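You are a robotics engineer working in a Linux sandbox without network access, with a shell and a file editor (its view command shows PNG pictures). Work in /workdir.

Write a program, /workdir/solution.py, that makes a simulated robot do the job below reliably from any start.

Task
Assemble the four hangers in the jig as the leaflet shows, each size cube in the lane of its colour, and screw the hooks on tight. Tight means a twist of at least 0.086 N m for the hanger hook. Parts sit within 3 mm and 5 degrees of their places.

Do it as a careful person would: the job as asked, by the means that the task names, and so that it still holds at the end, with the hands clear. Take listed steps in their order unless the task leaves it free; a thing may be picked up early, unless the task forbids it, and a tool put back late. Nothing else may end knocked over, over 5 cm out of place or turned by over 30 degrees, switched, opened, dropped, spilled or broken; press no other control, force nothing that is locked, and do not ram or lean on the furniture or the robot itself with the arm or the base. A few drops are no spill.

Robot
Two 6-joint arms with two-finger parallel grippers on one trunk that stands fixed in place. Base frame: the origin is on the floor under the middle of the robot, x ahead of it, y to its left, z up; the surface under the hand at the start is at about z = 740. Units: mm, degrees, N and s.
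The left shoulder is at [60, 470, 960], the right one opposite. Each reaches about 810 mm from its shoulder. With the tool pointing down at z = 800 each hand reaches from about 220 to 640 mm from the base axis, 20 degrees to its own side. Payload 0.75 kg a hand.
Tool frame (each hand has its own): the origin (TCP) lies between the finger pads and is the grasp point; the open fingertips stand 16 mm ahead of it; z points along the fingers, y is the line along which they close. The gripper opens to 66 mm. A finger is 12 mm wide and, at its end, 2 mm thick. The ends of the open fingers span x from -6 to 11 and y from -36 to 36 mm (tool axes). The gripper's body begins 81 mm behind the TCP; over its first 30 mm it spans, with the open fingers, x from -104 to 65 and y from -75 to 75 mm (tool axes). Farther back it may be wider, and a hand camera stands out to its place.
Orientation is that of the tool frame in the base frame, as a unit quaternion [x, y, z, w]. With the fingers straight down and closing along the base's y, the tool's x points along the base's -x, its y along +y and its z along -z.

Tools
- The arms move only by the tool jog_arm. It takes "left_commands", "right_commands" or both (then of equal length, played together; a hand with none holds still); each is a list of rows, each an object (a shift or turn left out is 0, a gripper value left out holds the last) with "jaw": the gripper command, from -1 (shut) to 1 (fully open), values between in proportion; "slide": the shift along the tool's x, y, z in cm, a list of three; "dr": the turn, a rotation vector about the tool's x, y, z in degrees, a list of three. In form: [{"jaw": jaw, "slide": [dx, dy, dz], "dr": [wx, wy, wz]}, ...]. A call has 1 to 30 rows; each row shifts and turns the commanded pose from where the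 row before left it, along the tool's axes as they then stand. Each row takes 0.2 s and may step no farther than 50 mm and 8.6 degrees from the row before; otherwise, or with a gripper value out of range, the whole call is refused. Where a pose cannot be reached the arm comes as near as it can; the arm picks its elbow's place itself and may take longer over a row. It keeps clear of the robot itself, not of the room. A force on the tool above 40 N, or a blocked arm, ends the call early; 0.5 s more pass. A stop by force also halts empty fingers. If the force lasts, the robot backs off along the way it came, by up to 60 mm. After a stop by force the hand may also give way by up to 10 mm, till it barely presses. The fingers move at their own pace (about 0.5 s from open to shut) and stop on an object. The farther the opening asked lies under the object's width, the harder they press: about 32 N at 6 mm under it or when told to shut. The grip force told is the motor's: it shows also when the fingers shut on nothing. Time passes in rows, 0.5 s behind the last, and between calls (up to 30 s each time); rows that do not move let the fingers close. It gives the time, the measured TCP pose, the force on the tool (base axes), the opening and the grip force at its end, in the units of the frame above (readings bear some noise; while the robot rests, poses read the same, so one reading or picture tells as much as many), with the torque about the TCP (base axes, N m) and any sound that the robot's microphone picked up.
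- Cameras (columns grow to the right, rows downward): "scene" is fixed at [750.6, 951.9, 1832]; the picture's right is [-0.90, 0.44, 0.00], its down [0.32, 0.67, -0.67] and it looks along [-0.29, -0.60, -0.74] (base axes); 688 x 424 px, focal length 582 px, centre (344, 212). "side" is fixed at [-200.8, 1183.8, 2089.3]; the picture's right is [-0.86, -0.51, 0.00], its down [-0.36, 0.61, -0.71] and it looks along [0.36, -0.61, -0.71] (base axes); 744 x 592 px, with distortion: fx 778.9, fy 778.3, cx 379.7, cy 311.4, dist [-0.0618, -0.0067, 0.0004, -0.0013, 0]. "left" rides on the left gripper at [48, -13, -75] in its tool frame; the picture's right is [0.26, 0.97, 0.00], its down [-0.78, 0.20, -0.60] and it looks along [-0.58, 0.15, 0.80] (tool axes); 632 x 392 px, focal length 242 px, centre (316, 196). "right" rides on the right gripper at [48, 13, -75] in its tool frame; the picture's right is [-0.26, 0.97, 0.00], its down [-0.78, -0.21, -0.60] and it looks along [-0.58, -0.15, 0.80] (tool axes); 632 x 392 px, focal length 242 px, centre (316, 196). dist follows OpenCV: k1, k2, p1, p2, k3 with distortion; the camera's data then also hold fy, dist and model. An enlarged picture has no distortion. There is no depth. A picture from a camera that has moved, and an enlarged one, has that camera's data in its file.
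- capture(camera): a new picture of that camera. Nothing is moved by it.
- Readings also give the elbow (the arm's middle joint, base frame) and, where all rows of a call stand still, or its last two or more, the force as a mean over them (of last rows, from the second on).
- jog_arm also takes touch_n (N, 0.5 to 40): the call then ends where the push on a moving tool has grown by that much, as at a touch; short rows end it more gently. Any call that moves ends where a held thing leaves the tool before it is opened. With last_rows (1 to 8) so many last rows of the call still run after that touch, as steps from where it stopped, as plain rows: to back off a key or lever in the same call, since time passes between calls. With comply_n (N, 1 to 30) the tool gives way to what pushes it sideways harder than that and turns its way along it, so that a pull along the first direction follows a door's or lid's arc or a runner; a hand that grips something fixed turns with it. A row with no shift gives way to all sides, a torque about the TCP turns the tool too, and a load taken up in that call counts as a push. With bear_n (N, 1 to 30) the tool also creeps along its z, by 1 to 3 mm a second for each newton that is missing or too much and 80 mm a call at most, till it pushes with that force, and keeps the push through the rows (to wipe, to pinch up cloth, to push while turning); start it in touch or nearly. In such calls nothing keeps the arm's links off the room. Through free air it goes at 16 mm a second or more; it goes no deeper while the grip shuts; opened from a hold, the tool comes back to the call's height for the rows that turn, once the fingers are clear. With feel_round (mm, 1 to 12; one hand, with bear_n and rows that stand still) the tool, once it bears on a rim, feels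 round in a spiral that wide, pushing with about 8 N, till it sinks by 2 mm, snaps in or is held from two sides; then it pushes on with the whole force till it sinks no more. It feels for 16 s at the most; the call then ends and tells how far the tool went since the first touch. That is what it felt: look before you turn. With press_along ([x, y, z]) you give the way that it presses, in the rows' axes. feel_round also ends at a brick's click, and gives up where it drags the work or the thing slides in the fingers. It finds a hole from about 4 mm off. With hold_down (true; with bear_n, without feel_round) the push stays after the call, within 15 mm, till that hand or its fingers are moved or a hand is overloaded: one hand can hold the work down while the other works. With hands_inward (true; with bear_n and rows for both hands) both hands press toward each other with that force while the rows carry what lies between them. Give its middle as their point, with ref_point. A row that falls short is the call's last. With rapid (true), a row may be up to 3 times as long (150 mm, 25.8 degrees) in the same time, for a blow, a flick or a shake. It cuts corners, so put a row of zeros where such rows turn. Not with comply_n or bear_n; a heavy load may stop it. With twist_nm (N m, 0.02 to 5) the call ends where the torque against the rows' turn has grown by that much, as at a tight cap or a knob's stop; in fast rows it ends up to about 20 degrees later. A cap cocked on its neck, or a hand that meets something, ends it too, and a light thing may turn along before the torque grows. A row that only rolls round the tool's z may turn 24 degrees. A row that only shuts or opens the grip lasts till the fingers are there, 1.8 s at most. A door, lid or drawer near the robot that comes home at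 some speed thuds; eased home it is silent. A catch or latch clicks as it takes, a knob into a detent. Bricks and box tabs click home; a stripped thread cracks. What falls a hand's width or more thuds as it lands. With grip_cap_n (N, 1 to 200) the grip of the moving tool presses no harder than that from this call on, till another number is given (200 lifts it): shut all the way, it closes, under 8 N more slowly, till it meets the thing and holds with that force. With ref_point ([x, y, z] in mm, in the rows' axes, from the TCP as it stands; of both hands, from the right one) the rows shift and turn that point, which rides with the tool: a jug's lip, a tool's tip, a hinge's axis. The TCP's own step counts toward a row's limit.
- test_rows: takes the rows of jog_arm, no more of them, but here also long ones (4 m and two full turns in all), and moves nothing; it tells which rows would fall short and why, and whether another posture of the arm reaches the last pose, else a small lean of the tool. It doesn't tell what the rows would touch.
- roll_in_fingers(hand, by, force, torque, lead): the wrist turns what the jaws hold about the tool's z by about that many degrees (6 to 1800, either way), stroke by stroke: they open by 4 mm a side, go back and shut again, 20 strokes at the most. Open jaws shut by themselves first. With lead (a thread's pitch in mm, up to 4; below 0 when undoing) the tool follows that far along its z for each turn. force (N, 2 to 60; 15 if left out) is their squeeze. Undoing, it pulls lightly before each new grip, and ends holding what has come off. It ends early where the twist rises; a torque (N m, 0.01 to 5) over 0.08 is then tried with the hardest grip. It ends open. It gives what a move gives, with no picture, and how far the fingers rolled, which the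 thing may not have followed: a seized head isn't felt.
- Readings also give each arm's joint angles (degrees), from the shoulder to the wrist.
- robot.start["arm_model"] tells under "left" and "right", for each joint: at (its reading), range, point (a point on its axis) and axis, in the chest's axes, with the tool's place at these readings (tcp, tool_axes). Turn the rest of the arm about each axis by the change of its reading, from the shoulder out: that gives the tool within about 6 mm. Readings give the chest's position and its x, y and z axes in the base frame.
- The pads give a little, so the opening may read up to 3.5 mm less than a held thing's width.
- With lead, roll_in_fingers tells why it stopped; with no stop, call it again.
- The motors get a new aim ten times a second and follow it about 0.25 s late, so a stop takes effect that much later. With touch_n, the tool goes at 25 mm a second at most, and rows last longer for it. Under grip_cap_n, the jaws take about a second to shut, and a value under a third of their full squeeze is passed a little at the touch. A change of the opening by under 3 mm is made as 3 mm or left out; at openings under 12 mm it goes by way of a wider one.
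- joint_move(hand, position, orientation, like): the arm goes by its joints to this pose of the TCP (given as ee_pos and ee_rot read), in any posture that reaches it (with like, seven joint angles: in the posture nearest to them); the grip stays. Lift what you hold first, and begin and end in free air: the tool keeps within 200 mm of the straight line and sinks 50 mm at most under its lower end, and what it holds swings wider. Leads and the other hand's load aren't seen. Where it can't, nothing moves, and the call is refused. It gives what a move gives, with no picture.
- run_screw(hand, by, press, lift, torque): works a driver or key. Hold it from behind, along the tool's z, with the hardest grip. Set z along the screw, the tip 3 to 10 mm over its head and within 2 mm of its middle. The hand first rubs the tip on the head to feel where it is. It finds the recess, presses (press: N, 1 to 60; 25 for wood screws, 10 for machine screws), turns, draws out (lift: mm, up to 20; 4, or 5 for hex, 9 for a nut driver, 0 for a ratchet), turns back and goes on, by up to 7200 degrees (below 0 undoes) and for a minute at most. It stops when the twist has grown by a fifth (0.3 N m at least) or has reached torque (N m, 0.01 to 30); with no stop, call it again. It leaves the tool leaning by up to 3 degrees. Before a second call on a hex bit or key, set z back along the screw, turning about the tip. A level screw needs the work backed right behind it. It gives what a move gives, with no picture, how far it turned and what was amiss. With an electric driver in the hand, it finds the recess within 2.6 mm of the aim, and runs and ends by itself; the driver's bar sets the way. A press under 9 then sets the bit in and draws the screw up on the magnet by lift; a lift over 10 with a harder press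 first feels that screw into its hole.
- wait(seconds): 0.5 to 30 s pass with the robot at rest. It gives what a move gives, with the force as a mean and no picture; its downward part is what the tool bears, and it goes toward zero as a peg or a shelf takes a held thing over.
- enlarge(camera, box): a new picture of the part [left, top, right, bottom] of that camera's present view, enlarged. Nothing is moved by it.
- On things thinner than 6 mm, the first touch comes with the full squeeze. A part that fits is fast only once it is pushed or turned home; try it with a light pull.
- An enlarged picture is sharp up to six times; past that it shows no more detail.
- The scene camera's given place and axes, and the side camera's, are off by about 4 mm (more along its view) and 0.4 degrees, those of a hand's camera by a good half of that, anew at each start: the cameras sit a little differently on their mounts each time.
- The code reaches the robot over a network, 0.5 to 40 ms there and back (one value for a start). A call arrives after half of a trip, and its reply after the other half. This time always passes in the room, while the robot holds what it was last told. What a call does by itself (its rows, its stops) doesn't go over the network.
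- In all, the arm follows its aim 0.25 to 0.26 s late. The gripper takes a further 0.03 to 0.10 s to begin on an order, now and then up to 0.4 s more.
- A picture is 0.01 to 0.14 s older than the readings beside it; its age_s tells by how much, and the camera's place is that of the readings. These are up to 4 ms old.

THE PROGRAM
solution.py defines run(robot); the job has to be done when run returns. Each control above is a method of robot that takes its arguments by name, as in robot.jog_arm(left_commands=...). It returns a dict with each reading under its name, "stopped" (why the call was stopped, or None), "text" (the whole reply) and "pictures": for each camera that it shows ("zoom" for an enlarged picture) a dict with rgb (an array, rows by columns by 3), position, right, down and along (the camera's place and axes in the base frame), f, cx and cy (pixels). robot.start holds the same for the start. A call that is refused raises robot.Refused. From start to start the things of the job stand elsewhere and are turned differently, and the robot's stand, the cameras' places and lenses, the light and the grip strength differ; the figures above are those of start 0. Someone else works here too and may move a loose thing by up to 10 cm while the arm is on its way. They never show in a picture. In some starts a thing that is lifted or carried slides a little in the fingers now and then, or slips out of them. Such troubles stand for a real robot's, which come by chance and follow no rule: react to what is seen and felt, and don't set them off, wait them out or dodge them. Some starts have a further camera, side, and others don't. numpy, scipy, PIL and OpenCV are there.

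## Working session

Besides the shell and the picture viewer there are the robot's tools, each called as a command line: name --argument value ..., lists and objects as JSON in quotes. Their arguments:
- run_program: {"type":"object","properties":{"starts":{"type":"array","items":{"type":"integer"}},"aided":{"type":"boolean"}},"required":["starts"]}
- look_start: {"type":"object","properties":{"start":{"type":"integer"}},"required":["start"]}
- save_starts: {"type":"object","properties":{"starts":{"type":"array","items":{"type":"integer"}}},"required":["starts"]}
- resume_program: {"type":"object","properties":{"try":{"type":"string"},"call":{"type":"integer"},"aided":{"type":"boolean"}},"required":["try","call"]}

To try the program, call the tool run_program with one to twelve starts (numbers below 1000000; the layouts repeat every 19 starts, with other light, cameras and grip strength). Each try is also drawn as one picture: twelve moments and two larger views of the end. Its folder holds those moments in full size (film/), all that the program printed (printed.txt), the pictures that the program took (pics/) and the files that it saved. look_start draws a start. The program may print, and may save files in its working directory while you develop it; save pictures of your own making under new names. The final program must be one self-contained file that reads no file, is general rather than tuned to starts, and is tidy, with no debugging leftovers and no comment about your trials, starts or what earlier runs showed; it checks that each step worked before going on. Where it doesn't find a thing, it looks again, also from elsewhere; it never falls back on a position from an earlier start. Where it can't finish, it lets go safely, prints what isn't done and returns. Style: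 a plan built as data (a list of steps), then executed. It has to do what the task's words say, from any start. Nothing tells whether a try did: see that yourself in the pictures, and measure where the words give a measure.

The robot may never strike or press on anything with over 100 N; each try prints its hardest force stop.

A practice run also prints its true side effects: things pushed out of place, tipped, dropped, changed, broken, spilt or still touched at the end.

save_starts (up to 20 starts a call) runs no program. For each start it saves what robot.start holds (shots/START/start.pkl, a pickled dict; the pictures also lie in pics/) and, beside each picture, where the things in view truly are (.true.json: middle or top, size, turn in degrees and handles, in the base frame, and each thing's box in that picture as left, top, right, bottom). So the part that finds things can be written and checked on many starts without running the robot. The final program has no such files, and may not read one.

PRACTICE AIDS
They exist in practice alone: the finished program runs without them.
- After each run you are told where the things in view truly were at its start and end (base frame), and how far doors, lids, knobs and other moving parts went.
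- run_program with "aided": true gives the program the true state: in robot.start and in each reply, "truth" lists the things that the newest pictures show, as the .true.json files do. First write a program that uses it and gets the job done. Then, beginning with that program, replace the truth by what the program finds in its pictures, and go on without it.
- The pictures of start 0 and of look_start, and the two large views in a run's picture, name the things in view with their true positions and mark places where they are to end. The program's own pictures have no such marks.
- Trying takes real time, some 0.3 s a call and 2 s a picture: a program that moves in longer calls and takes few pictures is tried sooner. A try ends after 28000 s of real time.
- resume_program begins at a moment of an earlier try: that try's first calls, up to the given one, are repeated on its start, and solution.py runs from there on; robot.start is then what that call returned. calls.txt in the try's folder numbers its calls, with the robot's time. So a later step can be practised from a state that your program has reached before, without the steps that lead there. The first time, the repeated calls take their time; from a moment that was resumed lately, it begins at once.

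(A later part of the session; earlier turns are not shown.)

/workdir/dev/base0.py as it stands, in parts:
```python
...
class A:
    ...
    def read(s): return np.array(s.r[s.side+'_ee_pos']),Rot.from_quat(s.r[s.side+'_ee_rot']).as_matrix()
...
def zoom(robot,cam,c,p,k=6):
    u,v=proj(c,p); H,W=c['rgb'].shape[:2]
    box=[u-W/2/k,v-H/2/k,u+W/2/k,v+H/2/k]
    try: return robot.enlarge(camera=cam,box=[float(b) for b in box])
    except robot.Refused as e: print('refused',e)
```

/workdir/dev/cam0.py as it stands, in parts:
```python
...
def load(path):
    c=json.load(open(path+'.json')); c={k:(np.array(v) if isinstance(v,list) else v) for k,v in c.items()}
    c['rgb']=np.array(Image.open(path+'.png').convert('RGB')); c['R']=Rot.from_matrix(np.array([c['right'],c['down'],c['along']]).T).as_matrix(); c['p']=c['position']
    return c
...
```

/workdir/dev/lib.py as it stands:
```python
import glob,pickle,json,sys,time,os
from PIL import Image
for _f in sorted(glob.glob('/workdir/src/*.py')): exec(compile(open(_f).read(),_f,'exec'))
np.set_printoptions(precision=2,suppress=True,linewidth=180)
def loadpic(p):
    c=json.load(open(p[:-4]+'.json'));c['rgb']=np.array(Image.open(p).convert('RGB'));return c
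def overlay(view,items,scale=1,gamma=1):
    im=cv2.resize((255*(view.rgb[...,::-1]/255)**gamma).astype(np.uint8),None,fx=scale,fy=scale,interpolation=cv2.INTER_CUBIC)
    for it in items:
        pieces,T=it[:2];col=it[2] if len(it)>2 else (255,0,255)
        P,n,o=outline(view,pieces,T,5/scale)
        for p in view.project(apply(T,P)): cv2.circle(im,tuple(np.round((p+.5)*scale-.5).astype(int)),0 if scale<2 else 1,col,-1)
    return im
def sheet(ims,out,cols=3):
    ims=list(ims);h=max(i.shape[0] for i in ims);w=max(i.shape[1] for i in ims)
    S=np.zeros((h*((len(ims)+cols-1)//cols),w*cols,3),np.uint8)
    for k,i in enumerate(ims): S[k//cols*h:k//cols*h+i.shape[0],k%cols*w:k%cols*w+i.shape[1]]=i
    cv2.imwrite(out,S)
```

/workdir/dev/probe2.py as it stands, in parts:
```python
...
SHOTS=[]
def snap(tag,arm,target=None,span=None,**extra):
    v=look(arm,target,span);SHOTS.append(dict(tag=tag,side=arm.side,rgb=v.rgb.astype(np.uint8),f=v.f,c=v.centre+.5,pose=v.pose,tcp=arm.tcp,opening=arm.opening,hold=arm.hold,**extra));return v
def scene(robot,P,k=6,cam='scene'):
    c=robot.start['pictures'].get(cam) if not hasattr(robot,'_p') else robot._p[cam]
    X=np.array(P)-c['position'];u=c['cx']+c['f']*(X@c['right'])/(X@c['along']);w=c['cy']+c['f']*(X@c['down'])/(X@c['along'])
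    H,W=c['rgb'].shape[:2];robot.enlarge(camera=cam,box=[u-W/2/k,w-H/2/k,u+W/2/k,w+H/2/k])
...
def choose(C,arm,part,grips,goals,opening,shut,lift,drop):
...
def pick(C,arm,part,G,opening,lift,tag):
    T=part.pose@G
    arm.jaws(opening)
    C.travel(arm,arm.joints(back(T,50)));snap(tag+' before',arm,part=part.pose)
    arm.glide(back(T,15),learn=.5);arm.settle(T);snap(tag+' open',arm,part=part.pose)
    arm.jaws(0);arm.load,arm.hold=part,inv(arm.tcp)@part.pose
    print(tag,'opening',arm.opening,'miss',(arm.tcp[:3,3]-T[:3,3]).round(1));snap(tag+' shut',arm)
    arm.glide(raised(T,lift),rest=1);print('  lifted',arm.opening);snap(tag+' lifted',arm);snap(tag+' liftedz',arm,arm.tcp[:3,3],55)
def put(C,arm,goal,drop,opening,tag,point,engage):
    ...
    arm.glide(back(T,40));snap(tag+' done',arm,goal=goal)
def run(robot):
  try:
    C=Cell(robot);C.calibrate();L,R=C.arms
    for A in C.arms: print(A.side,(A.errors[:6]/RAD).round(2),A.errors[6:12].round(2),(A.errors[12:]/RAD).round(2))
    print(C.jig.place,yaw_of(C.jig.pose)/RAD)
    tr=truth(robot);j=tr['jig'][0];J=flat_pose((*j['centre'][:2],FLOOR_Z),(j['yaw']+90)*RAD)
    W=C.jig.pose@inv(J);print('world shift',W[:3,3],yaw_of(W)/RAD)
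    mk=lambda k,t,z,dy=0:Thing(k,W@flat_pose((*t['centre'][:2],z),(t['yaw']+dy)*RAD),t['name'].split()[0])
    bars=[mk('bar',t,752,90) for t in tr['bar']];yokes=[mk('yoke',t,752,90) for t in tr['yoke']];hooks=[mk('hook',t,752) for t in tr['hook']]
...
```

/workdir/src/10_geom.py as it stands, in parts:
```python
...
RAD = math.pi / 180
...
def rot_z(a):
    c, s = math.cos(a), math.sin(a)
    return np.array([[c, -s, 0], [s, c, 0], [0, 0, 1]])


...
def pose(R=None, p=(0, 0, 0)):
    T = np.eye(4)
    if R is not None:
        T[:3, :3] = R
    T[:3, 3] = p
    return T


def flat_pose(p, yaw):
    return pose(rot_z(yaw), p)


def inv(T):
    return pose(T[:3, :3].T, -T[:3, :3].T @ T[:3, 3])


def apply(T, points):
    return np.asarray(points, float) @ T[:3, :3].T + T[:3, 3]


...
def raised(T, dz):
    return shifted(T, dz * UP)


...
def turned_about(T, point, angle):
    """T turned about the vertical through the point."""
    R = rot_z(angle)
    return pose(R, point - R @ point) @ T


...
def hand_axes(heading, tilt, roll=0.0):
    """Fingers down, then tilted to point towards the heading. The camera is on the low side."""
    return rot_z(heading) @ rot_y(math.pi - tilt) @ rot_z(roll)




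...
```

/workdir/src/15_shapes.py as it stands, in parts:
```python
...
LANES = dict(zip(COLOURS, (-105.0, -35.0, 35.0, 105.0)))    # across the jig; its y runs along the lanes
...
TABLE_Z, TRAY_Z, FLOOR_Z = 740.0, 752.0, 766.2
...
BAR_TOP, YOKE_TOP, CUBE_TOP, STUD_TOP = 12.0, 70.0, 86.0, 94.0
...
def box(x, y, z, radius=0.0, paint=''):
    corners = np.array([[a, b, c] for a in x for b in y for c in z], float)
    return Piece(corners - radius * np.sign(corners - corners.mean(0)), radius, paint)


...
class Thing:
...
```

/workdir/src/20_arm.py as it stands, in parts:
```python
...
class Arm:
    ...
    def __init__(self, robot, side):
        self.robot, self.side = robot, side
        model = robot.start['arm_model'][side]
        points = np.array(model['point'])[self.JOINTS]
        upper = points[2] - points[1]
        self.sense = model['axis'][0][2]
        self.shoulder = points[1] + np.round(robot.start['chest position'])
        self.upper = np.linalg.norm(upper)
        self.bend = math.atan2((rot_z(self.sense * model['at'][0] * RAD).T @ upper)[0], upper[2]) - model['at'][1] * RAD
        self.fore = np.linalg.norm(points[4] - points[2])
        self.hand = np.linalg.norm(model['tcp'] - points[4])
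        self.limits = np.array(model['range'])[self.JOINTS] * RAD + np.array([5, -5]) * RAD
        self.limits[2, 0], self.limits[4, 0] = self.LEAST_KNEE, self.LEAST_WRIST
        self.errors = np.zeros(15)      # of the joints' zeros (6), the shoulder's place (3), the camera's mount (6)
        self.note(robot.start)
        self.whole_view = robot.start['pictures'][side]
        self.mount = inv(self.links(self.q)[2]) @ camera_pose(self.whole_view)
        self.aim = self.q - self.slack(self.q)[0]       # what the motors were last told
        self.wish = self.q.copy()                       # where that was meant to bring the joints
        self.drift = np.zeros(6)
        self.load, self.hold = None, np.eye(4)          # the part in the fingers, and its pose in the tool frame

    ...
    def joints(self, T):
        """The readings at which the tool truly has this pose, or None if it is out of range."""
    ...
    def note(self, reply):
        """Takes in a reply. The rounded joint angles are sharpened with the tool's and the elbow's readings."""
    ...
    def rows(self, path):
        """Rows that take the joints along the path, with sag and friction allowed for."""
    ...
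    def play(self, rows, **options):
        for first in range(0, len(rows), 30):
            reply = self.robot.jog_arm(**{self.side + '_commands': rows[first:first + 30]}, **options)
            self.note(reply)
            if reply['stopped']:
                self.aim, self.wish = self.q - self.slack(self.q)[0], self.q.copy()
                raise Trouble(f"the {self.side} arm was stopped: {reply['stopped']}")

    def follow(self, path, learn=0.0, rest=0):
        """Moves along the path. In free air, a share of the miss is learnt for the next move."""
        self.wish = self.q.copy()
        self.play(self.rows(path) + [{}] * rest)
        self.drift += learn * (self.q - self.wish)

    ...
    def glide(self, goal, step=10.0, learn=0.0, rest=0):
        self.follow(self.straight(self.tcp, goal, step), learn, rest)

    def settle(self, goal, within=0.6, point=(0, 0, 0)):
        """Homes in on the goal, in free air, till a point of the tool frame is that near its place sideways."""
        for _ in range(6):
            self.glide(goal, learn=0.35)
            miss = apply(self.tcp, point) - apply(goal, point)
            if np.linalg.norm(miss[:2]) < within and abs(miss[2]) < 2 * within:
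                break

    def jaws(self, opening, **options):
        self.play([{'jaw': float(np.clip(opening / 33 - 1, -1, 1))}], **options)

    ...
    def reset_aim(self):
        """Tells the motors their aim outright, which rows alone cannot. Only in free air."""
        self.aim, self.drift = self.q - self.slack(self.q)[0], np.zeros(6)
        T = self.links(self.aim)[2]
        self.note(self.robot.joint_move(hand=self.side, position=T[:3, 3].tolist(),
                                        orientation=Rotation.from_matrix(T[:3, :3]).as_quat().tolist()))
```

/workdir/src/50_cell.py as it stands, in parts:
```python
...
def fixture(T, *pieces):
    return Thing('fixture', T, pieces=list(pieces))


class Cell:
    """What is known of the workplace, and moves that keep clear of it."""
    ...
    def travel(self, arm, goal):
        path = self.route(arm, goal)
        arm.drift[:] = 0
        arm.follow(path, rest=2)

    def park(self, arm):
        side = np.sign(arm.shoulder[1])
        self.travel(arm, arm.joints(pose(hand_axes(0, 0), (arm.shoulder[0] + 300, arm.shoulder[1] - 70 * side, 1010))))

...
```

run_program --starts '[7]' --aided true

```text
start 7: the program crashed; ended at 236 s after 167 calls; force stops 1, the hardest at 40 N; side effects: none; picture: runs/013_start7/film.png
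truly, at the start (base frame, mm): hanger jig middle [415.0, -70.0, 771.0], turned -90.0 degrees; hanger bar middle [385.0, 233.0, 799.0], turned -90.0 degrees; hanger yoke middle [385.0, -373.0, 781.0], turned -90.0 degrees; red size cube middle [276.0, 255.0, 760.0], turned -94.0 degrees; hanger bar middle [440.0, 233.0, 799.0], turned -90.0 degrees; hanger yoke middle [440.0, -373.0, 781.0], turned -90.0 degrees; yellow size cube middle [370.0, 386.0, 748.0], turned 120.0 degrees; hanger bar middle [495.0, 233.0, 799.0], turned -90.0 degrees; hanger yoke middle [495.0, -373.0, 781.0], turned -90.0 degrees; green size cube middle [353.0, 234.0, 760.0], turned 39.0 degrees; hanger bar middle [550.0, 233.0, 799.0], turned -90.0 degrees; hanger yoke middle [550.0, -373.0, 781.0], turned -90.0 degrees; blue size cube middle [237.0, 162.0, 748.0], turned 9.0 degrees; hanger hook middle [305.0, -275.0, 789.0], turned 0.0 degrees; hanger hook middle [305.0, -343.0, 789.0], turned 0.0 degrees; hanger hook middle [305.0, -411.0, 789.0], turned 0.0 degrees
truly, at the end (base frame, mm): hanger jig middle [415.0, -70.0, 771.0], turned -90.0 degrees; hanger bar middle [380.0, -70.0, 813.0], turned -90.0 degrees; hanger yoke middle [380.0, -70.0, 807.0], turned -90.0 degrees; red size cube middle [276.0, 255.0, 760.0], turned -94.0 degrees; hanger bar middle [310.0, -70.0, 813.0], turned -90.0 degrees; hanger yoke middle [310.0, -70.0, 807.0], turned -90.0 degrees; yellow size cube middle [371.0, 386.0, 748.0], turned 120.0 degrees; hanger bar middle [495.0, 233.0, 799.0], turned -90.0 degrees; hanger yoke middle [495.0, -373.0, 781.0], turned -90.0 degrees; green size cube middle [353.0, 234.0, 760.0], turned 39.0 degrees; hanger bar middle [550.0, 233.0, 799.0], turned -90.0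 degrees; hanger yoke middle [550.0, -373.0, 781.0], turned -90.0 degrees; blue size cube middle [237.0, 162.0, 748.0], turned 9.0 degrees; hanger hook middle [305.0, -275.0, 789.0], turned 0.0 degrees; hanger hook middle [305.0, -343.0, 789.0], turned 0.0 degrees; hanger hook middle [305.0, -411.0, 789.0], turned 0.0 degrees
.09, 0.0], [0.85, 0.5, -0.15, 0.0], [-0.17, 0.0, -0.98, 78.0], [0.0, 0.0, 0.0, 1.0]]
bar opening 3.8 miss [0.3 0.1 0.4]
  lifted 3.8
  z 20 [-0.3  0.3 19.1] [ 0.1 -0.3  0.8]
  z 10 [ 0.2  0.1 10.2] [0.2 0.  0.7]
  z 0 [0.1 0.1 0.4] [0.  0.1 5. ]
  z -3 [-0.2 -0.1  0.5] [ 1.2 -2.  -0.5]
yoke 0.0 17.487781448771607 [[-0.0, -1.0, 0.0, 0.0], [-1.0, 0.0, 0.0, -25.0], [-0.0, 0.0, -1.0, 45.75], [0.0, 0.0, 0.0, 1.0]]
yoke opening 13.2 miss [-0.  -0.  -0.3]
  lifted 13.2
  z 44 [ 0.5  0.1 43.8] [ 0.8 -0.9  0.7]
  z 34 [ 0.6  0.2 34.1] [0.  1.  1.3]
  z 24 [ 0.2 -0.2 24.7] [0.7 0.3 0.7]
  z 14 [ 0.4  0.2 14.5] [-1.  -0.2  0.7]
  z 4 [ 0.1 -0.7  5.5] [1.2 0.7 1.5]
  z 0 [ 0.3 -0.3  1.4] [0.5 0.  2.1]
  z -3 [ 0.7 -0.3  0. ] [-1.   0.   5.5]
yoke 0.3333333333333333 15.94306925919954 [[-0.0, -1.0, 0.0, 0.0], [-0.94, 0.0, 0.34, -25.0], [-0.34, 0.0, -0.94, 45.75], [0.0, 0.0, 0.0, 1.0]]
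yoke opening 13.2 miss [-0.1  0.3 -0. ]
  lifted 13.2
  z 44 [ 0.6 -0.1 43.8] [0.5 0.3 0.5]
  z 34 [ 0.2 -0.3 33.7] [-0.1  0.   0.4]
  z 24 [-0.2 -0.2 23.5] [0.1 0.3 0.4]
  z 14 [-0.3 -0.4 13.5] [-0.2  0.7 -0.4]
  z 4 [ 0.3 -0.4  3.7] [0.8 0.3 1.8]
  z 0 [ 0.1 -0.5  0.5] [-0.5  0.5  4.6]
  z -3 [ 0.3 -0.1  0.4] [-0.7 -2.   7.3]
cube 106.10254920657675 -0.8121778264911654 [[0.87, -0.0, -0.5, 2.77], [-0.0, -1.0, 0.0, -0.0], [-0.5, 0.0, -0.87, 8.79], [0.0, 0.0, 0.0, 1.0]]
Traceback (most recent call last):
  File "solution.py", line 902, in run
    print('cube',b[0],b[3],b[1].round(2).tolist());pick(C,L,cubes[col],b[1],32,25,'cube');put(C,L,b[2],40,32,'cube',(0,0,-8),24)
                                                   ~~~~^^^^^^^^^^^^^^^^^^^^^^^^^^^^^^^^^^
  File "solution.py", line 865, in pick
    arm.jaws(0);arm.load,arm.hold=part,inv(arm.tcp)@part.pose
    ~~~~~~~~^^^
  File "solution.py", line 410, in jaws
    self.play([{'jaw': float(np.clip(opening / 33 - 1, -1, 1))}], **options)
    ~~~~~~~~~^^^^^^^^^^^^^^^^^^^^^^^^^^^^^^^^^^^^^^^^^^^^^^^^^^^^^^^^^^^^^^^
  File "solution.py", line 383, in play
    raise Trouble(f"the {self.side} arm was stopped: {reply['stopped']}")
<run_path>.Trouble: the left arm was stopped: stopped in row 1 (left hand): the force on the tool passed its limit at 40 N (the readings are from after the stop); the commanded pose is now the measured one
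```

```bash
cd /workdir; head -20 runs/013_start7/printed.txt; tail -8 runs/013_start7/calls.txt | cut -c1-250; cat > /tmp/a.py <<'E'
exec(open('/workdir/dev/lib.py').read())
S=pickle.load(open('runs/013_start7/shots.pkl','rb'))
print([(i,s['tag']) for i,s in enumerate(S)])
sheet([S[i]['rgb'][...,::-1] for i in (0,1,2,4,5,6,7,len(S)-2,len(S)-1)],'/tmp/m.png',3)
E
python3 /tmp/a.py
```

```text
[1.3 0.8 1.3 0.8 0.5 0.5 0.6 0.7 0.4 0.8 0.9 0.5 1.4 0.6 1.2 0.8]
left [ 0.73  0.02  0.09 -1.35 -2.42  2.13] [-0.02 -0.36  0.85  0.12  0.18 -2.7 ] [0.09 0.19 0.11]
right [ 0.1   0.01  0.18 -1.49 -0.99 -1.11] [ 0.02  0.36  0.16  0.22 -3.17 -3.11] [ 0.03  0.01 -0.  ]
[419.99136597 -72.4367481  766.2       ] -0.2968057422075954
world shift [ 5.35954919 -0.28789839  0.        ] -0.2968057422075954
bar 0.5241953855571885 26.559411973013372 [[-0.47, 0.87, 0.17, 0.0], [0.81, 0.5, -0.3, 0.0], [-0.34, 0.0, -0.94, 78.0], [0.0, 0.0, 0.0, 1.0]]
bar opening 3.8 miss [ 0.5 -0.1 -0.2]
  lifted 3.8
  z 20 [-0.4  0.3 17.8] [-1.2  1.5 -0.5]
  z 10 [-0.3  0.2 10. ] [-0.7  0.2  0.2]
  z 0 [-0.6  0.4  0.5] [-0.1 -0.7  1.4]
  z -3 [ 0.4 -1.1  0.4] [-1.1  1.6  3.1]
bar 0.3923192552475458 23.038079566785648 [[-0.49, 0.87, 0.09, 0.0], [0.85, 0.5, -0.15, 0.0], [-0.17, 0.0, -0.98, 78.0], [0.0, 0.0, 0.0, 1.0]]
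bar opening 3.8 miss [0.3 0.1 0.4]
  lifted 3.8
  z 20 [-0.3  0.3 19.1] [ 0.1 -0.3  0.8]
  z 10 [ 0.2  0.1 10.2] [0.2 0.  0.7]
  z 0 [0.1 0.1 0.4] [0.  0.1 5. ]
  z -3 [-0.2 -0.1  0.5] [ 1.2 -2.  -0.5]
yoke 0.0 17.487781448771607 [[-0.0, -1.0, 0.0, 0.0], [-1.0, 0.0, 0.0, -25.0], [-0.0, 0.0, -1.0, 45.75], [0.0, 0.0, 0.0, 1.0]]
160 231.2 s jog_arm
161 231.9 s jog_arm
162 232.7 s jog_arm
163 233.4 s jog_arm
164 234.2 s jog_arm
165 234.9 s jog_arm
166 235.0 s capture
167 235.8 s jog_arm
[(0, 'bar before'), (1, 'bar open'), (2, 'bar shut'), (3, 'bar lifted'), (4, 'bar liftedz'), (5, 'bar over'), (6, 'bar overz'), (7, 'bar done'), (8, 'bar before'), (9, 'bar open'), (10, 'bar shut'), (11, 'bar lifted'), (12, 'bar liftedz'), (13, 'bar over'), (14, 'bar overz'), (15, 'bar done'), (16, 'yoke before'), (17, 'yoke open'), (18, 'yoke shut'), (19, 'yoke lifted'), (20, 'yoke liftedz'), (21, 'yoke over'), (22, 'yoke overz'), (23, 'yoke done'), (24, 'yoke before'), (25, 'yoke open'), (26, 'yoke shut'), (27, 'yoke lifted'), (28, 'yoke liftedz'), (29, 'yoke over'), (30, 'yoke overz'), (31, 'yoke done'), (32, 'cube before'), (33, 'cube open')]
```

View /tmp/m.png

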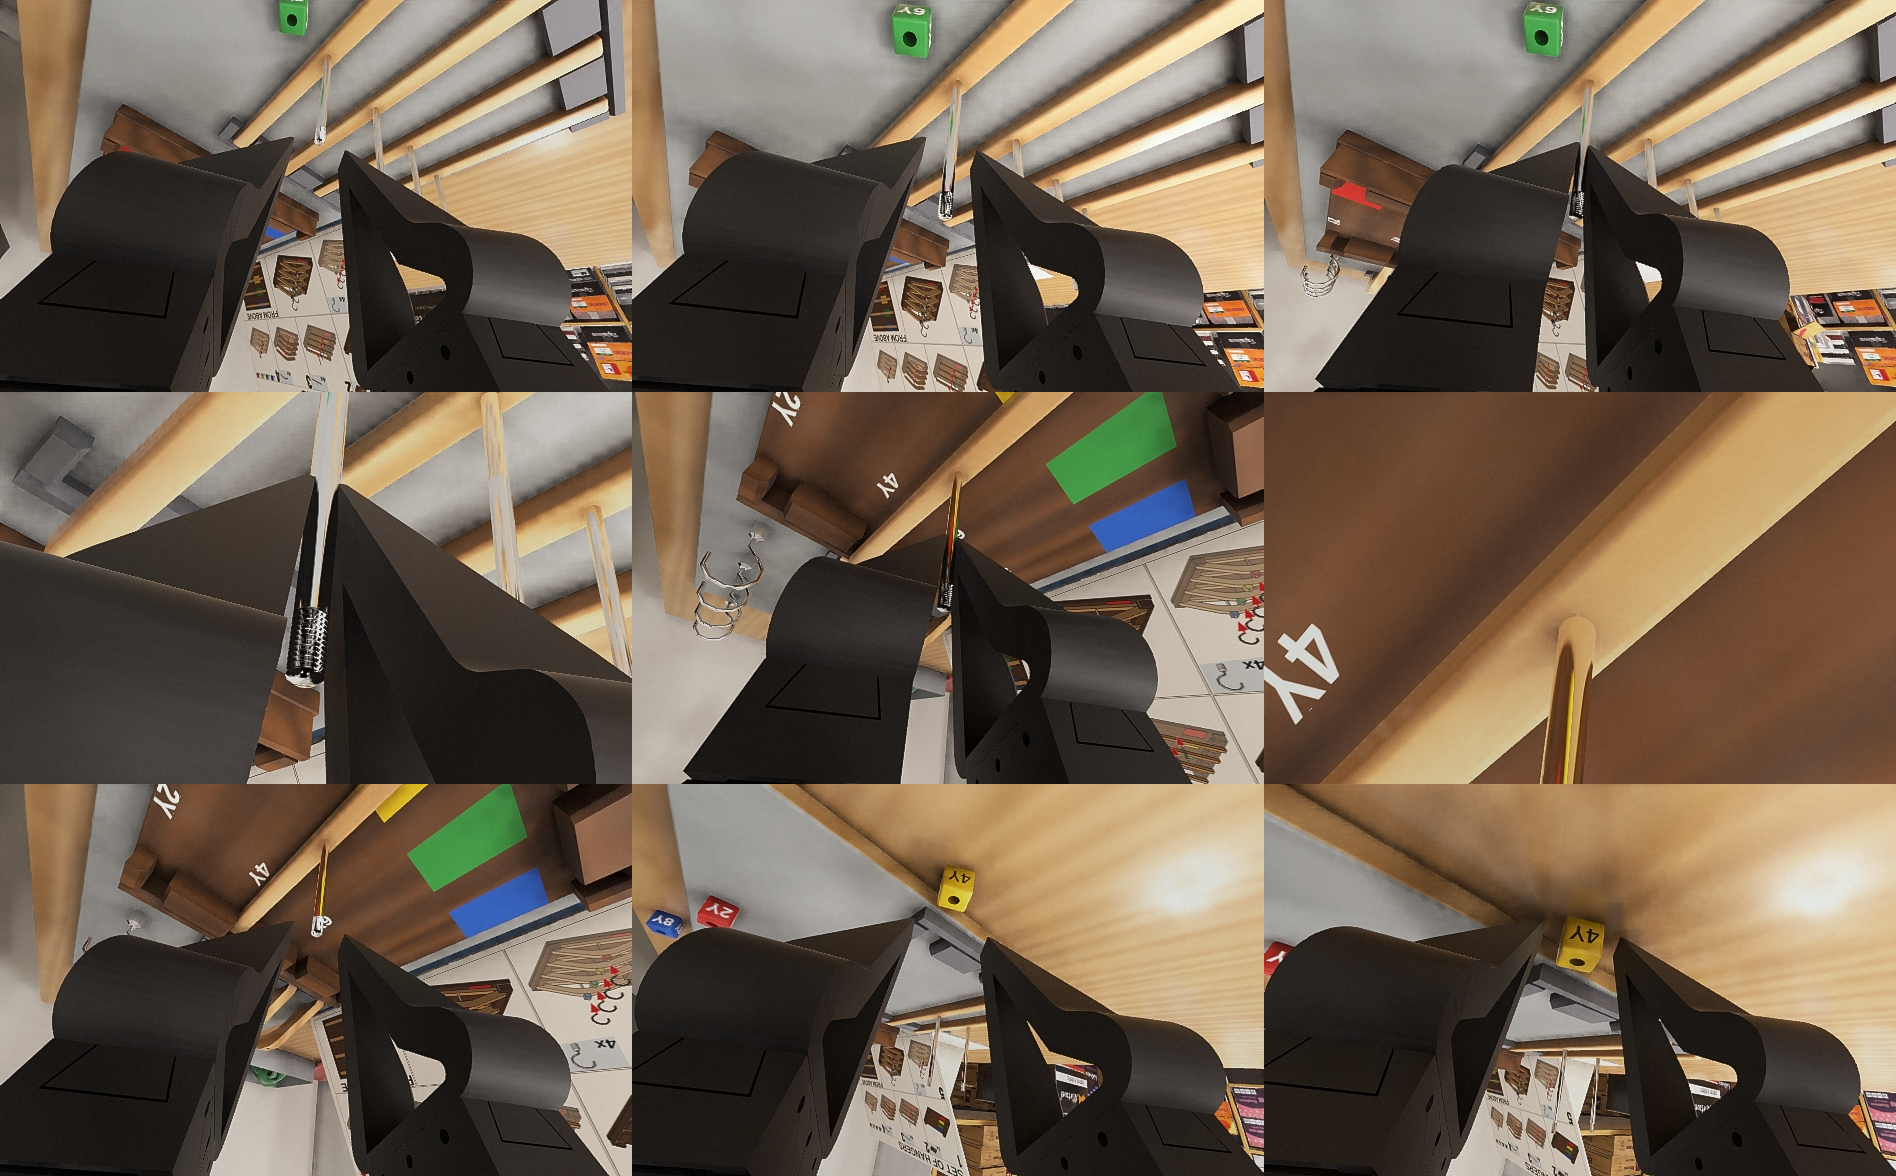

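```bash
cd /workdir; cat > dev/debug.py <<'E'

# ---- dev only
import pickle,sys,types,os,time
def _register():
    m=types.ModuleType('<run_path>');m.__dict__.update(globals());sys.modules['<run_path>']=m
class Counting:
    def __init__(s,robot,n=0): s._r=robot;s.n=n;s.start=robot.start;s.Refused=robot.Refused;s.t=0;s.last=None
    def __getattr__(s,k):
        f=getattr(s._r,k)
        def g(**kw):
            s.n+=1;r=f(**kw);s.t=r.get('t',s.t);s.last=r;return r
        return g
class _P(pickle.Pickler):
    def persistent_id(s,o): return 'robot' if isinstance(o,Counting) else None
def checkpoint(name,obj,robot):
    _register()
    with open(f'ck_{name}.pkl','wb') as f: _P(f).dump((obj,robot.n,robot.start))
    print(f'[checkpoint {name} call {robot.n} t {robot.t:.0f}]')
def restore(path,robot):
    _register();R=Counting(robot)
    class U(pickle.Unpickler):
        def persistent_load(s,p): return R
    obj,R.n,R.start=U(open(path,'rb')).load();return obj,R
np.set_printoptions(precision=2,suppress=True,linewidth=200)
E
sed -n 150,160p runs/013_start7/calls.txt
python3 - <<'E'
s=open('/workdir/dev/probe2.py').read()
open('/workdir/dev/aid.py','w').write(s[:s.index('def run(robot)')])
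E
cat > dev/probe3.py <<'E'
def tr_of(robot,name,near):
    r=robot.capture(camera='scene');c=[t for t in r['truth'] if name in t['name']]
    t=min(c,key=lambda t:np.linalg.norm(np.array(t['centre'][:2])-near[:2]));return t['centre'],t['yaw'],t.get('tilt')
def run(robot):
  try:
    now=robot.start;robot=Counting(robot,int(os.environ.get('N',CALL)));robot.start=pickle.load(open('/workdir/shots/7/start.pkl','rb'))
    C=Cell(robot);L,R=C.arms
    L.errors=np.r_[np.array([0.73,0.02,0.09,-1.35,-2.42,2.13])*RAD,-0.02,-0.36,0.85,0.12,0.18,-2.7,np.array([0.09,0.19,0.11])*RAD]
    R.errors=np.r_[np.array([0.1,0.01,0.18,-1.49,-0.99,-1.11])*RAD,0.02,0.36,0.16,0.22,-3.17,-3.11,np.array([0.03,0.01,0])*RAD]
    for A in C.arms: A.note(now);A.reset_aim()
    C.jig=Thing('jig',flat_pose((419.99,-72.44,FLOOR_Z),-0.297*RAD));C.things.append(C.jig)
    J=flat_pose((415,-70,FLOOR_Z),0);W=C.jig.pose@inv(J)
    mk=lambda k,p,y,c='':Thing(k,W@flat_pose(p,y*RAD),c)
    bars=[mk('bar',p,0) for p in((380,-70,FLOOR_Z),(310,-70,FLOOR_Z),(495,233,752),(550,233,752))]
    yokes=[mk('yoke',p,0) for p in((380,-70,FLOOR_Z+12),(310,-70,FLOOR_Z+12),(495,-373,752),(550,-373,752))]
    hooks=[mk('hook',(305,y,752),0) for y in(-275,-343,-411,-479)]
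    cubes={'red':mk('cube',(276,255,760),-94),'green':mk('cube',(353,234,760),39)}
    C.things.remove(C.unknown);C.things+=bars+yokes+hooks+list(cubes.values())+[fixture(C.jig.pose,box((-160,157),(-450,438),(-40,-14.2)),box((195,400),(-300,160),(-40,250)))]
    for col,ln in (('green','yellow'),('red','red')):
        lane=C.jig.pose@pose(None,(LANES[ln],0,YOKE_TOP+8));sym=[lane@pose(rot_z(k*math.pi/2)) for k in range(4)]
        b=choose(C,L,cubes[col],[(pose(hand_axes(h*RAD,t*RAD))@pose(None,(-2,0,-12)),t/60) for h in range(0,360,90) for t in range(0,61,5)],sym,28,14,25,40)
        print('cube',b[0],b[3],b[1].round(2).tolist());pick(C,L,cubes[col],b[1],28,25,'cube');put(C,L,b[2],40,28,'cube',(0,0,-8),24)
    C.park(L)
    checkpoint('cubes',(C,hooks,W),robot)
    lane=C.jig.pose@pose(None,(LANES['yellow'],0,CUBE_TOP))
    G=pose(hand_axes(0,0),(0,0,27))@pose(None,(-2,0,0))
    pick(C,R,hooks[0],G,30,30,'hook')
    T=lane@inv(R.hold);pt=R.hold[:3,3]
    C.travel(R,R.joints(raised(T,30)));R.glide(raised(T,12),learn=.5);R.settle(raised(T,12),point=pt)
    snap('hook over',R);snap('hook overz',R,apply(R.tcp,pt),55);scene(robot,apply(R.tcp,pt))
    checkpoint('over',(C,hooks,W,T),robot)
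    for z in (9,7,5,3,1,-1,-3):
        R.glide(raised(T,z),step=5);print('  z',z,(apply(R.tcp,pt)-lane[:3,3]).round(1),R.force,R.moment)
    scene(robot,apply(R.tcp,pt));print(tr_of(robot,'hook',lane[:3,3]))
    checkpoint('down',(C,hooks,W,T),robot)
    for k in range(4):
        R.play([{'dr':[0,0,15]}]*2);print('turn',30*k+30,(apply(R.tcp,pt)-lane[:3,3]).round(1),R.force,R.moment,R.q[5]/RAD,robot.last['text'][-100:] if 'sound' in robot.last['text'] else '')
    print(tr_of(robot,'hook',lane[:3,3]));scene(robot,apply(R.tcp,pt))
  finally: pickle.dump(SHOTS,open('shots.pkl','wb'))
E
```

```text
150 212.7 s jog_arm
151 213.6 s jog_arm
152 214.6 s jog_arm
153 216.5 s jog_arm
154 216.6 s capture
155 221.6 s jog_arm
156 222.7 s jog_arm
157 228.2 s jog_arm
158 228.3 s capture
159 230.0 s jog_arm
160 231.2 s jog_arm
```

```bash
cd /workdir; cat > mk.sh <<'E'
#!/bin/bash
# mk.sh probe [CALL]
cd /workdir; (cat src/*.py dev/debug.py dev/aid.py; echo "CALL=${2:-0}"; cat dev/$1.py) > solution.py; python3 -m py_compile solution.py
E
chmod +x mk.sh; ./mk.sh probe3 155
```

```text
(no output)
```

resume_program --try "013_start7" --call 155 --aided true

```text
start 7: the program ran to its end; ended at 328 s after 96 calls; force stops 0; side effects: hg hook0 is still touched; picture: runs/014_start7/film.png
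truly, at the start (base frame, mm): hanger jig middle [415.0, -70.0, 771.0], turned -90.0 degrees; hanger bar middle [385.0, 233.0, 799.0], turned -90.0 degrees; hanger yoke middle [385.0, -373.0, 781.0], turned -90.0 degrees; red size cube middle [276.0, 255.0, 760.0], turned -94.0 degrees; hanger bar middle [440.0, 233.0, 799.0], turned -90.0 degrees; hanger yoke middle [440.0, -373.0, 781.0], turned -90.0 degrees; yellow size cube middle [370.0, 386.0, 748.0], turned 120.0 degrees; hanger bar middle [495.0, 233.0, 799.0], turned -90.0 degrees; hanger yoke middle [495.0, -373.0, 781.0], turned -90.0 degrees; green size cube middle [353.0, 234.0, 760.0], turned 39.0 degrees; hanger bar middle [550.0, 233.0, 799.0], turned -90.0 degrees; hanger yoke middle [550.0, -373.0, 781.0], turned -90.0 degrees; blue size cube middle [237.0, 162.0, 748.0], turned 9.0 degrees; hanger hook middle [305.0, -275.0, 789.0], turned 0.0 degrees; hanger hook middle [305.0, -343.0, 789.0], turned 0.0 degrees; hanger hook middle [305.0, -411.0, 789.0], turned 0.0 degrees
truly, at the end (base frame, mm): hanger jig middle [415.0, -70.0, 771.0], turned -90.0 degrees; hanger bar middle [383.0, -69.0, 813.0], turned -90.0 degrees; hanger yoke middle [382.0, -69.0, 807.0], turned -90.0 degrees; red size cube middle [310.0, -71.0, 844.0], turned 90.0 degrees; hanger bar middle [310.0, -71.0, 813.0], turned -90.0 degrees; hanger yoke middle [310.0, -70.0, 807.0], turned -90.0 degrees; yellow size cube middle [370.0, 386.0, 748.0], turned 120.0 degrees; hanger bar middle [495.0, 233.0, 799.0], turned -90.0 degrees; hanger yoke middle [495.0, -373.0, 781.0], turned -90.0 degrees; green size cube middle [385.0, -70.0, 844.0], turned -89.0 degrees; hanger bar middle [550.0, 233.0, 799.0], turned -90.0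 degrees; hanger yoke middle [550.0, -373.0, 781.0], turned -90.0 degrees; blue size cube middle [237.0, 162.0, 748.0], turned 9.0 degrees; hanger hook middle [389.0, -69.0, 894.0], turned -120.0 degrees; hanger hook middle [305.0, -343.0, 789.0], turned 0.0 degrees; hanger hook middle [305.0, -411.0, 789.0], turned 0.0 degrees
cube 4.170400912417536 2.0503684122795445 [[-0.91, 0.0, 0.42, -3.26], [0.0, 1.0, 0.0, 0.0], [-0.42, 0.0, -0.91, 11.72], [0.0, 0.0, 0.0, 1.0]]
cube opening 15.4 miss [ 0.3  0.2 -0.5]
  lifted 15.4
  z 20 [-1.6  1.3 17.8] [-2.1  2.9  0. ]
  z 10 [-0.2  0.5  8.8] [-1.5  0.7  0.6]
  z 0 [1.  0.1 0.4] [0.2 0.1 2.2]
  z -3 [1.3 0.1 0.2] [ 1.9 -2.2  3.1]
cube 3.6075791817759493 2.712791946779907 [[0.97, -0.0, -0.26, 1.17], [-0.0, -1.0, 0.0, -0.0], [-0.26, 0.0, -0.97, 12.11], [0.0, 0.0, 0.0, 1.0]]
cube opening 15.4 miss [ 1.1 -0.3  1. ]
  lifted 15.4
  z 20 [ 0.6  1.3 18.1] [-0.4  0.9  1.2]
  z 10 [-0.3  0.7  8.8] [-0.5  2.5  0.7]
  z 0 [0.9 0.8 1.4] [0.1 2.1 0.7]
  z -3 [ 1.3  0.6 -0.9] [-1.   4.4  5.6]
[checkpoint cubes call 219 t 302]
hook opening 11.9 miss [ 0.1 -0.2 -1. ]
  lifted 11.9
[checkpoint over call 236 t 317]
  z 9 [-0.2 -0.9  8.9] [ 2.   2.9 -0.1] [-0.04  0.08  0.01]
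  z 7 [ 0.7 -1.   7.7] [ 0.4 -1.3  7.3] [-0.03 -0.01  0.01]
  z 5 [ 0.8 -0.7  7.7] [0.8 0.1 7.7] [-0.14  0.05 -0.03]
  z 3 [ 0.9 -1.4  4.7] [ 0.6 -1.2  5.7] [-0.07  0.11  0.04]
  z 1 [ 1.1 -1.3  4.6] [-2.  -2.1  8.5] [-0.12  0.12  0.01]
  z -1 [ 1.7 -0.9  4.5] [-1.1 -2.6  9.2] [-0.14  0.09  0.  ]
  z -3 [ 2.5 -0.4  4.5] [-0.8 -2.1 12.6] [-0.15  0.11  0.  ]
([383.0, -70.0, 894.0], 0.0, 1)
[checkpoint down call 245 t 324]
turn 30 [ 5.  -0.3  4.5] [-0.7 -3.1 14. ] [-0.14  0.07  0.02] 80.93296081427604 
turn 60 [ 5.8 -0.8  4.2] [-1.7 -3.9 13.2] [-0.05  0.11  0.01] 111.31475361414 
turn 90 [ 6.7 -0.9  4.2] [-2.9 -4.7 11.2] [-0.04  0.04  0.04] 141.20782660365404 
turn 120 [ 7.4 -1.   4.1] [-1.4 -3.9 10.1] [-0.09  0.13  0.  ] 171.5289668825574 
([389.0, -69.0, 894.0], -120.0, 4)
```

```bash
cd /workdir; ls runs/014_start7/pics | grep png | tr '\n' ' '; cat > /tmp/a.py <<'E'
exec(open('/workdir/dev/lib.py').read())
S=pickle.load(open('runs/014_start7/shots.pkl','rb'))
print([(i,s['tag']) for i,s in enumerate(S)])
z=sorted(glob.glob('runs/014_start7/pics/*zoom.png'))
sheet([S[i]['rgb'][...,::-1] for i in (4,6,16,17,20,22)]+[cv2.resize(cv2.imread(p),(632,392)) for p in z[-3:]],'/tmp/m.png',3)
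E
python3 /tmp/a.py
```

```text
187_left.png 190_left.png 192_left.png 194_left.png 195_zoom.png 202_left.png 203_zoom.png 204_zoom.png 211_left.png 216_left.png 224_left.png 226_left.png 228_left.png 229_zoom.png 239_left.png 240_zoom.png 241_zoom.png 249_left.png 253_right.png 256_right.png 259_right.png 261_right.png 262_zoom.png 266_right.png 267_zoom.png 268_zoom.png 276_zoom.png 277_scene.png 282_scene.png 283_zoom.png [(0, 'cube before'), (1, 'cube open'), (2, 'cube shut'), (3, 'cube lifted'), (4, 'cube liftedz'), (5, 'cube over'), (6, 'cube overz'), (7, 'cube done'), (8, 'cube before'), (9, 'cube open'), (10, 'cube shut'), (11, 'cube lifted'), (12, 'cube liftedz'), (13, 'cube over'), (14, 'cube overz'), (15, 'cube done'), (16, 'hook before'), (17, 'hook open'), (18, 'hook shut'), (19, 'hook lifted'), (20, 'hook liftedz'), (21, 'hook over'), (22, 'hook overz')]
```

View /tmp/m.png

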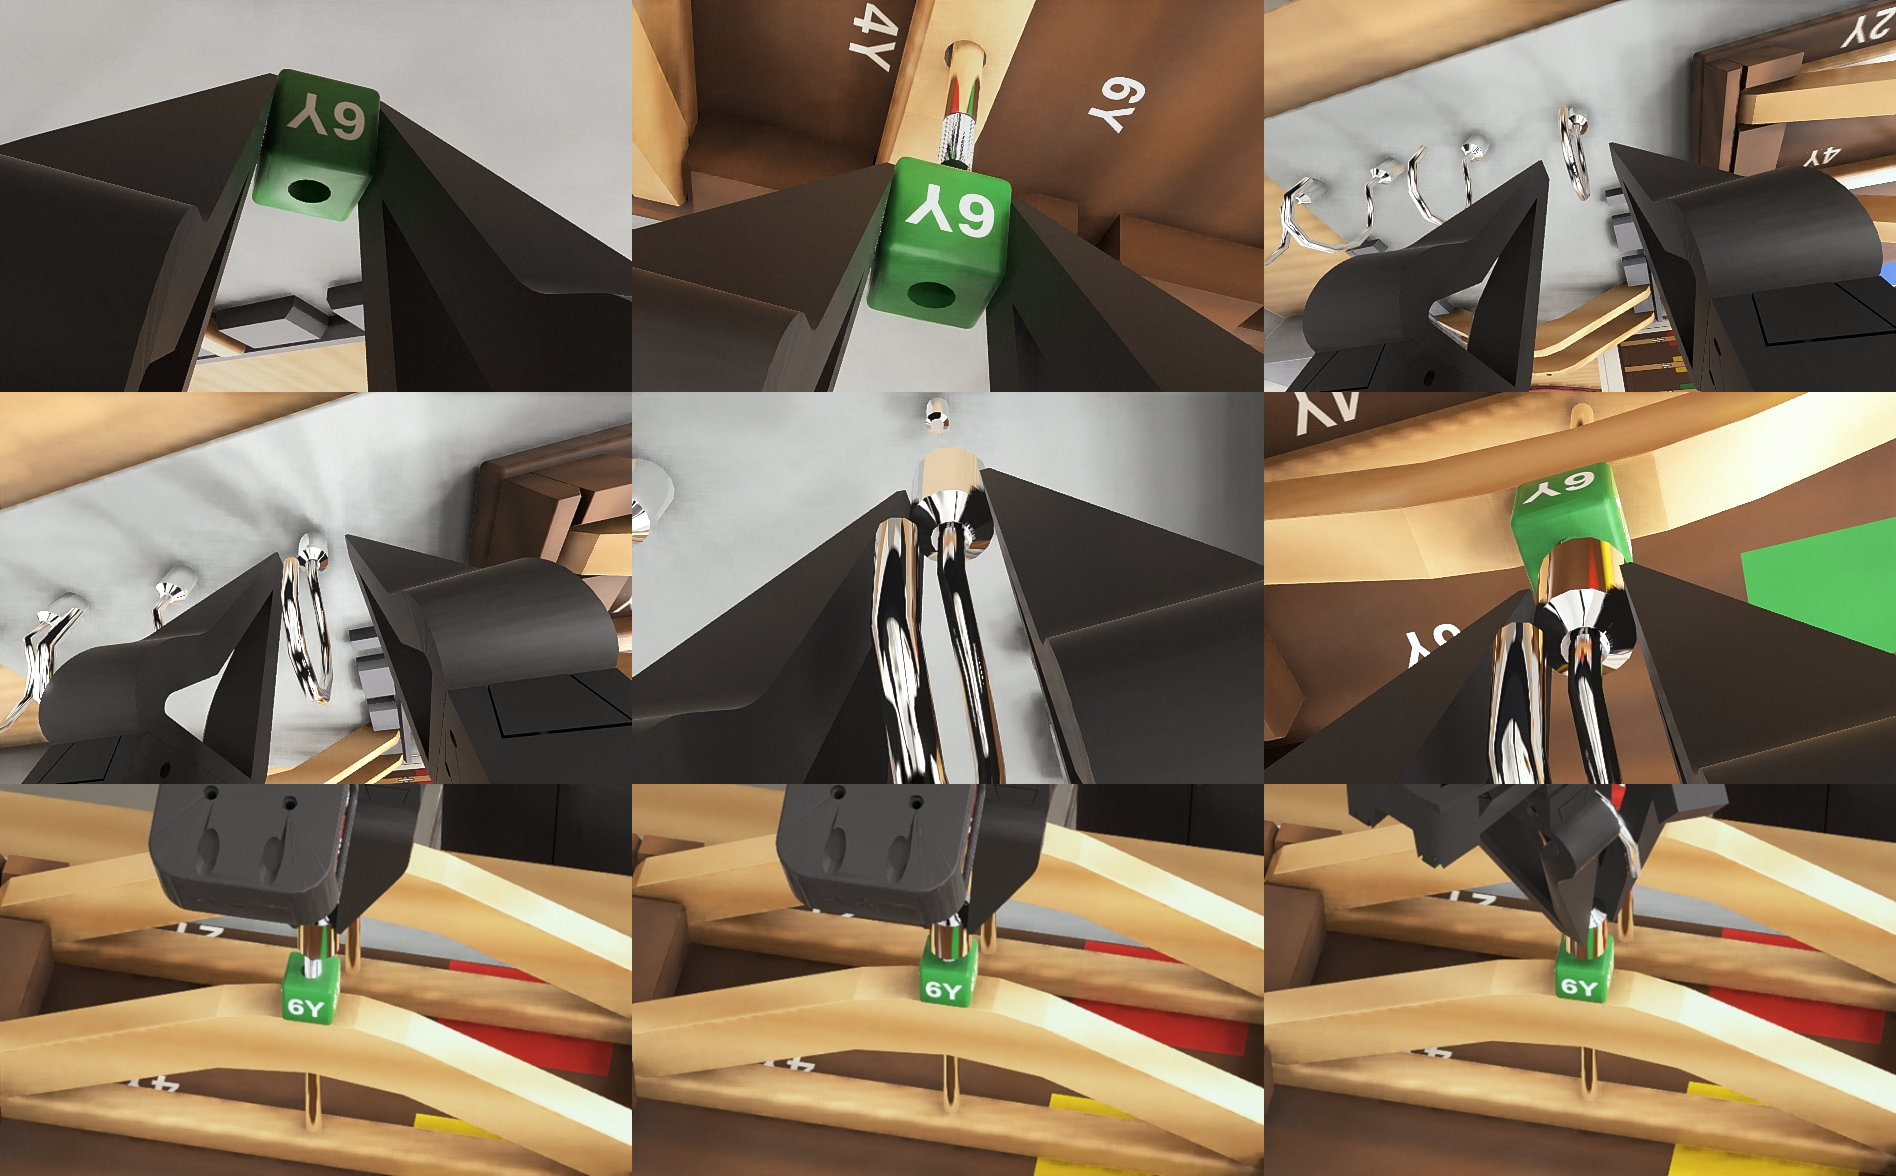

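```bash
cd /workdir; cat > dev/probe4.py <<'E'
def tr_of(robot,name,near):
    r=robot.capture(camera='scene');c=[t for t in r['truth'] if name in t['name']]
    t=min(c,key=lambda t:np.linalg.norm(np.array(t['centre'][:2])-near[:2]));return t['centre'],t['yaw'],t.get('tilt')
def run(robot):
    (C,hooks,W,T),robot=restore('/workdir/runs/014_start7/ck_over.pkl',robot);L,R=C.arms
    pt=R.hold[:3,3];axis=apply(T,pt)
    for z in (8,5,3,2):
        R.glide(raised(T,z),step=5);print('  z',z,(apply(R.tcp,pt)-axis).round(1),R.force,R.moment)
    z=3
    for k in range(16):
        path=[R.joints(turned_about(raised(T,z),axis,-a*RAD)) for a in np.arange(7.5,180.1,7.5)]
        for part in (path[:12],path[12:]):
            R.wish=R.q.copy();rows=R.rows(part);r=robot.jog_arm(right_commands=rows,twist_nm=0.12);R.note(r)
            print('stroke',k,(apply(R.tcp,pt)-axis).round(1),R.force,R.moment,round(R.q[5]/RAD),r['stopped'],r.get('sound'))
            if r['stopped']: break
        if k==0: print(r['text'])
        z=(apply(R.tcp,pt)-axis)[2]-1.5
        R.jaws(60);print('   ',tr_of(robot,'hook',axis))
        if r['stopped']: break
        R.follow([R.joints(turned_about(raised(T,z+1.5),axis,-a*RAD)) for a in np.arange(172.5,-.1,-7.5)]);R.settle(raised(T,z+1.5),point=pt)
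        R.jaws(0)
    scene(robot,axis);checkpoint('tight',(C,hooks,W,T),robot)
E
./mk.sh probe4
```

```text
(no output)
```

resume_program --try "014_start7" --call 236 --aided true

```text
start 7: the program crashed; ended at 324 s after 5 calls; force stops 0; side effects: hg hook0 is still touched; picture: runs/015_start7/film.png
truly, at the start (base frame, mm): hanger jig middle [415.0, -70.0, 771.0], turned -90.0 degrees; hanger bar middle [385.0, 233.0, 799.0], turned -90.0 degrees; hanger yoke middle [385.0, -373.0, 781.0], turned -90.0 degrees; red size cube middle [276.0, 255.0, 760.0], turned -94.0 degrees; hanger bar middle [440.0, 233.0, 799.0], turned -90.0 degrees; hanger yoke middle [440.0, -373.0, 781.0], turned -90.0 degrees; yellow size cube middle [370.0, 386.0, 748.0], turned 120.0 degrees; hanger bar middle [495.0, 233.0, 799.0], turned -90.0 degrees; hanger yoke middle [495.0, -373.0, 781.0], turned -90.0 degrees; green size cube middle [353.0, 234.0, 760.0], turned 39.0 degrees; hanger bar middle [550.0, 233.0, 799.0], turned -90.0 degrees; hanger yoke middle [550.0, -373.0, 781.0], turned -90.0 degrees; blue size cube middle [237.0, 162.0, 748.0], turned 9.0 degrees; hanger hook middle [305.0, -275.0, 789.0], turned 0.0 degrees; hanger hook middle [305.0, -343.0, 789.0], turned 0.0 degrees; hanger hook middle [305.0, -411.0, 789.0], turned 0.0 degrees
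truly, at the end (base frame, mm): hanger jig middle [415.0, -70.0, 771.0], turned -90.0 degrees; hanger bar middle [381.0, -69.0, 813.0], turned -90.0 degrees; hanger yoke middle [381.0, -69.0, 807.0], turned -90.0 degrees; red size cube middle [310.0, -71.0, 844.0], turned 90.0 degrees; hanger bar middle [310.0, -71.0, 813.0], turned -90.0 degrees; hanger yoke middle [310.0, -70.0, 807.0], turned -90.0 degrees; yellow size cube middle [370.0, 386.0, 748.0], turned 120.0 degrees; hanger bar middle [495.0, 233.0, 799.0], turned -90.0 degrees; hanger yoke middle [495.0, -373.0, 781.0], turned -90.0 degrees; green size cube middle [380.0, -70.0, 844.0], turned -89.0 degrees; hanger bar middle [550.0, 233.0, 799.0], turned -90.0 degrees; hanger yoke middle [550.0, -373.0, 781.0], turned -90.0 degrees; blue size cube middle [237.0, 162.0, 748.0], turned 9.0 degrees; hanger hook middle [381.0, -70.0, 894.0], turned -90.0 degrees; hanger hook middle [305.0, -343.0, 789.0], turned 0.0 degrees; hanger hook middle [305.0, -411.0, 789.0], turned 0.0 degrees
  z 8 [-0.  -0.9  7.9] [-0.3  0.1  2.3] [-0.07  0.09  0.  ]
  z 5 [ 1.4 -0.2  7.5] [-0.3 -2.  10.5] [-0.12  0.08  0.01]
  z 3 [2.1 0.  7.8] [ 0.9  0.4 12.3] [-0.15  0.06  0.  ]
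  z 2 [2.6 0.3 7.7] [ 1.2  0.  13.1] [-0.15  0.07 -0.02]
stroke 0 [ 1.  -1.1  4.3] [ 0.8  0.9 -1.4] [-0.05  0.04  0.01] 141 None None
Traceback (most recent call last):
  File "solution.py", line 914, in run
    R.wish=R.q.copy();rows=R.rows(part);r=robot.jog_arm(right_commands=rows,twist_nm=0.12);R.note(r)
                           ~~~~~~^^^^^^
  File "solution.py", line 367, in rows
    sag, friction = self.slack(q)
                    ~~~~~~~~~~^^^
  File "solution.py", line 344, in slack
    lever = math.sin(q[1] + self.bend) + 0.6 * math.sin(q[1] + q[2])
                     ~^^^
TypeError: 'NoneType' object is not subscriptable
```

```bash
cd /workdir; python3 - <<'E'
import pickle
s=pickle.load(open('shots/7/start.pkl','rb'));print(s['arm_model']['right']['range'])
p='dev/probe4.py';t=open(p).read()
t=t.replace("for a in np.arange(7.5,180.1,7.5)]\n        for part in (path[:12],path[12:]):","for a in np.arange(-82.5,90.1,7.5)]\n        for part in (path[:12],path[12:])[k==0:]:")
t=t.replace("np.arange(172.5,-.1,-7.5)]);R.settle(raised(T,z+1.5),point=pt)","np.arange(82.5,-90.1,-7.5)]);R.settle(turned_about(raised(T,z+1.5),axis,90*RAD),point=pt)")
open(p,'w').write(t)
E
./mk.sh probe4
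```

```text
[[-175.0, 175.0], [-104.0, 70.0], [0.0, 0.0], [2.0, 178.0], [-175.0, 175.0], [-105.0, 126.0], [-175.0, 175.0]]
```

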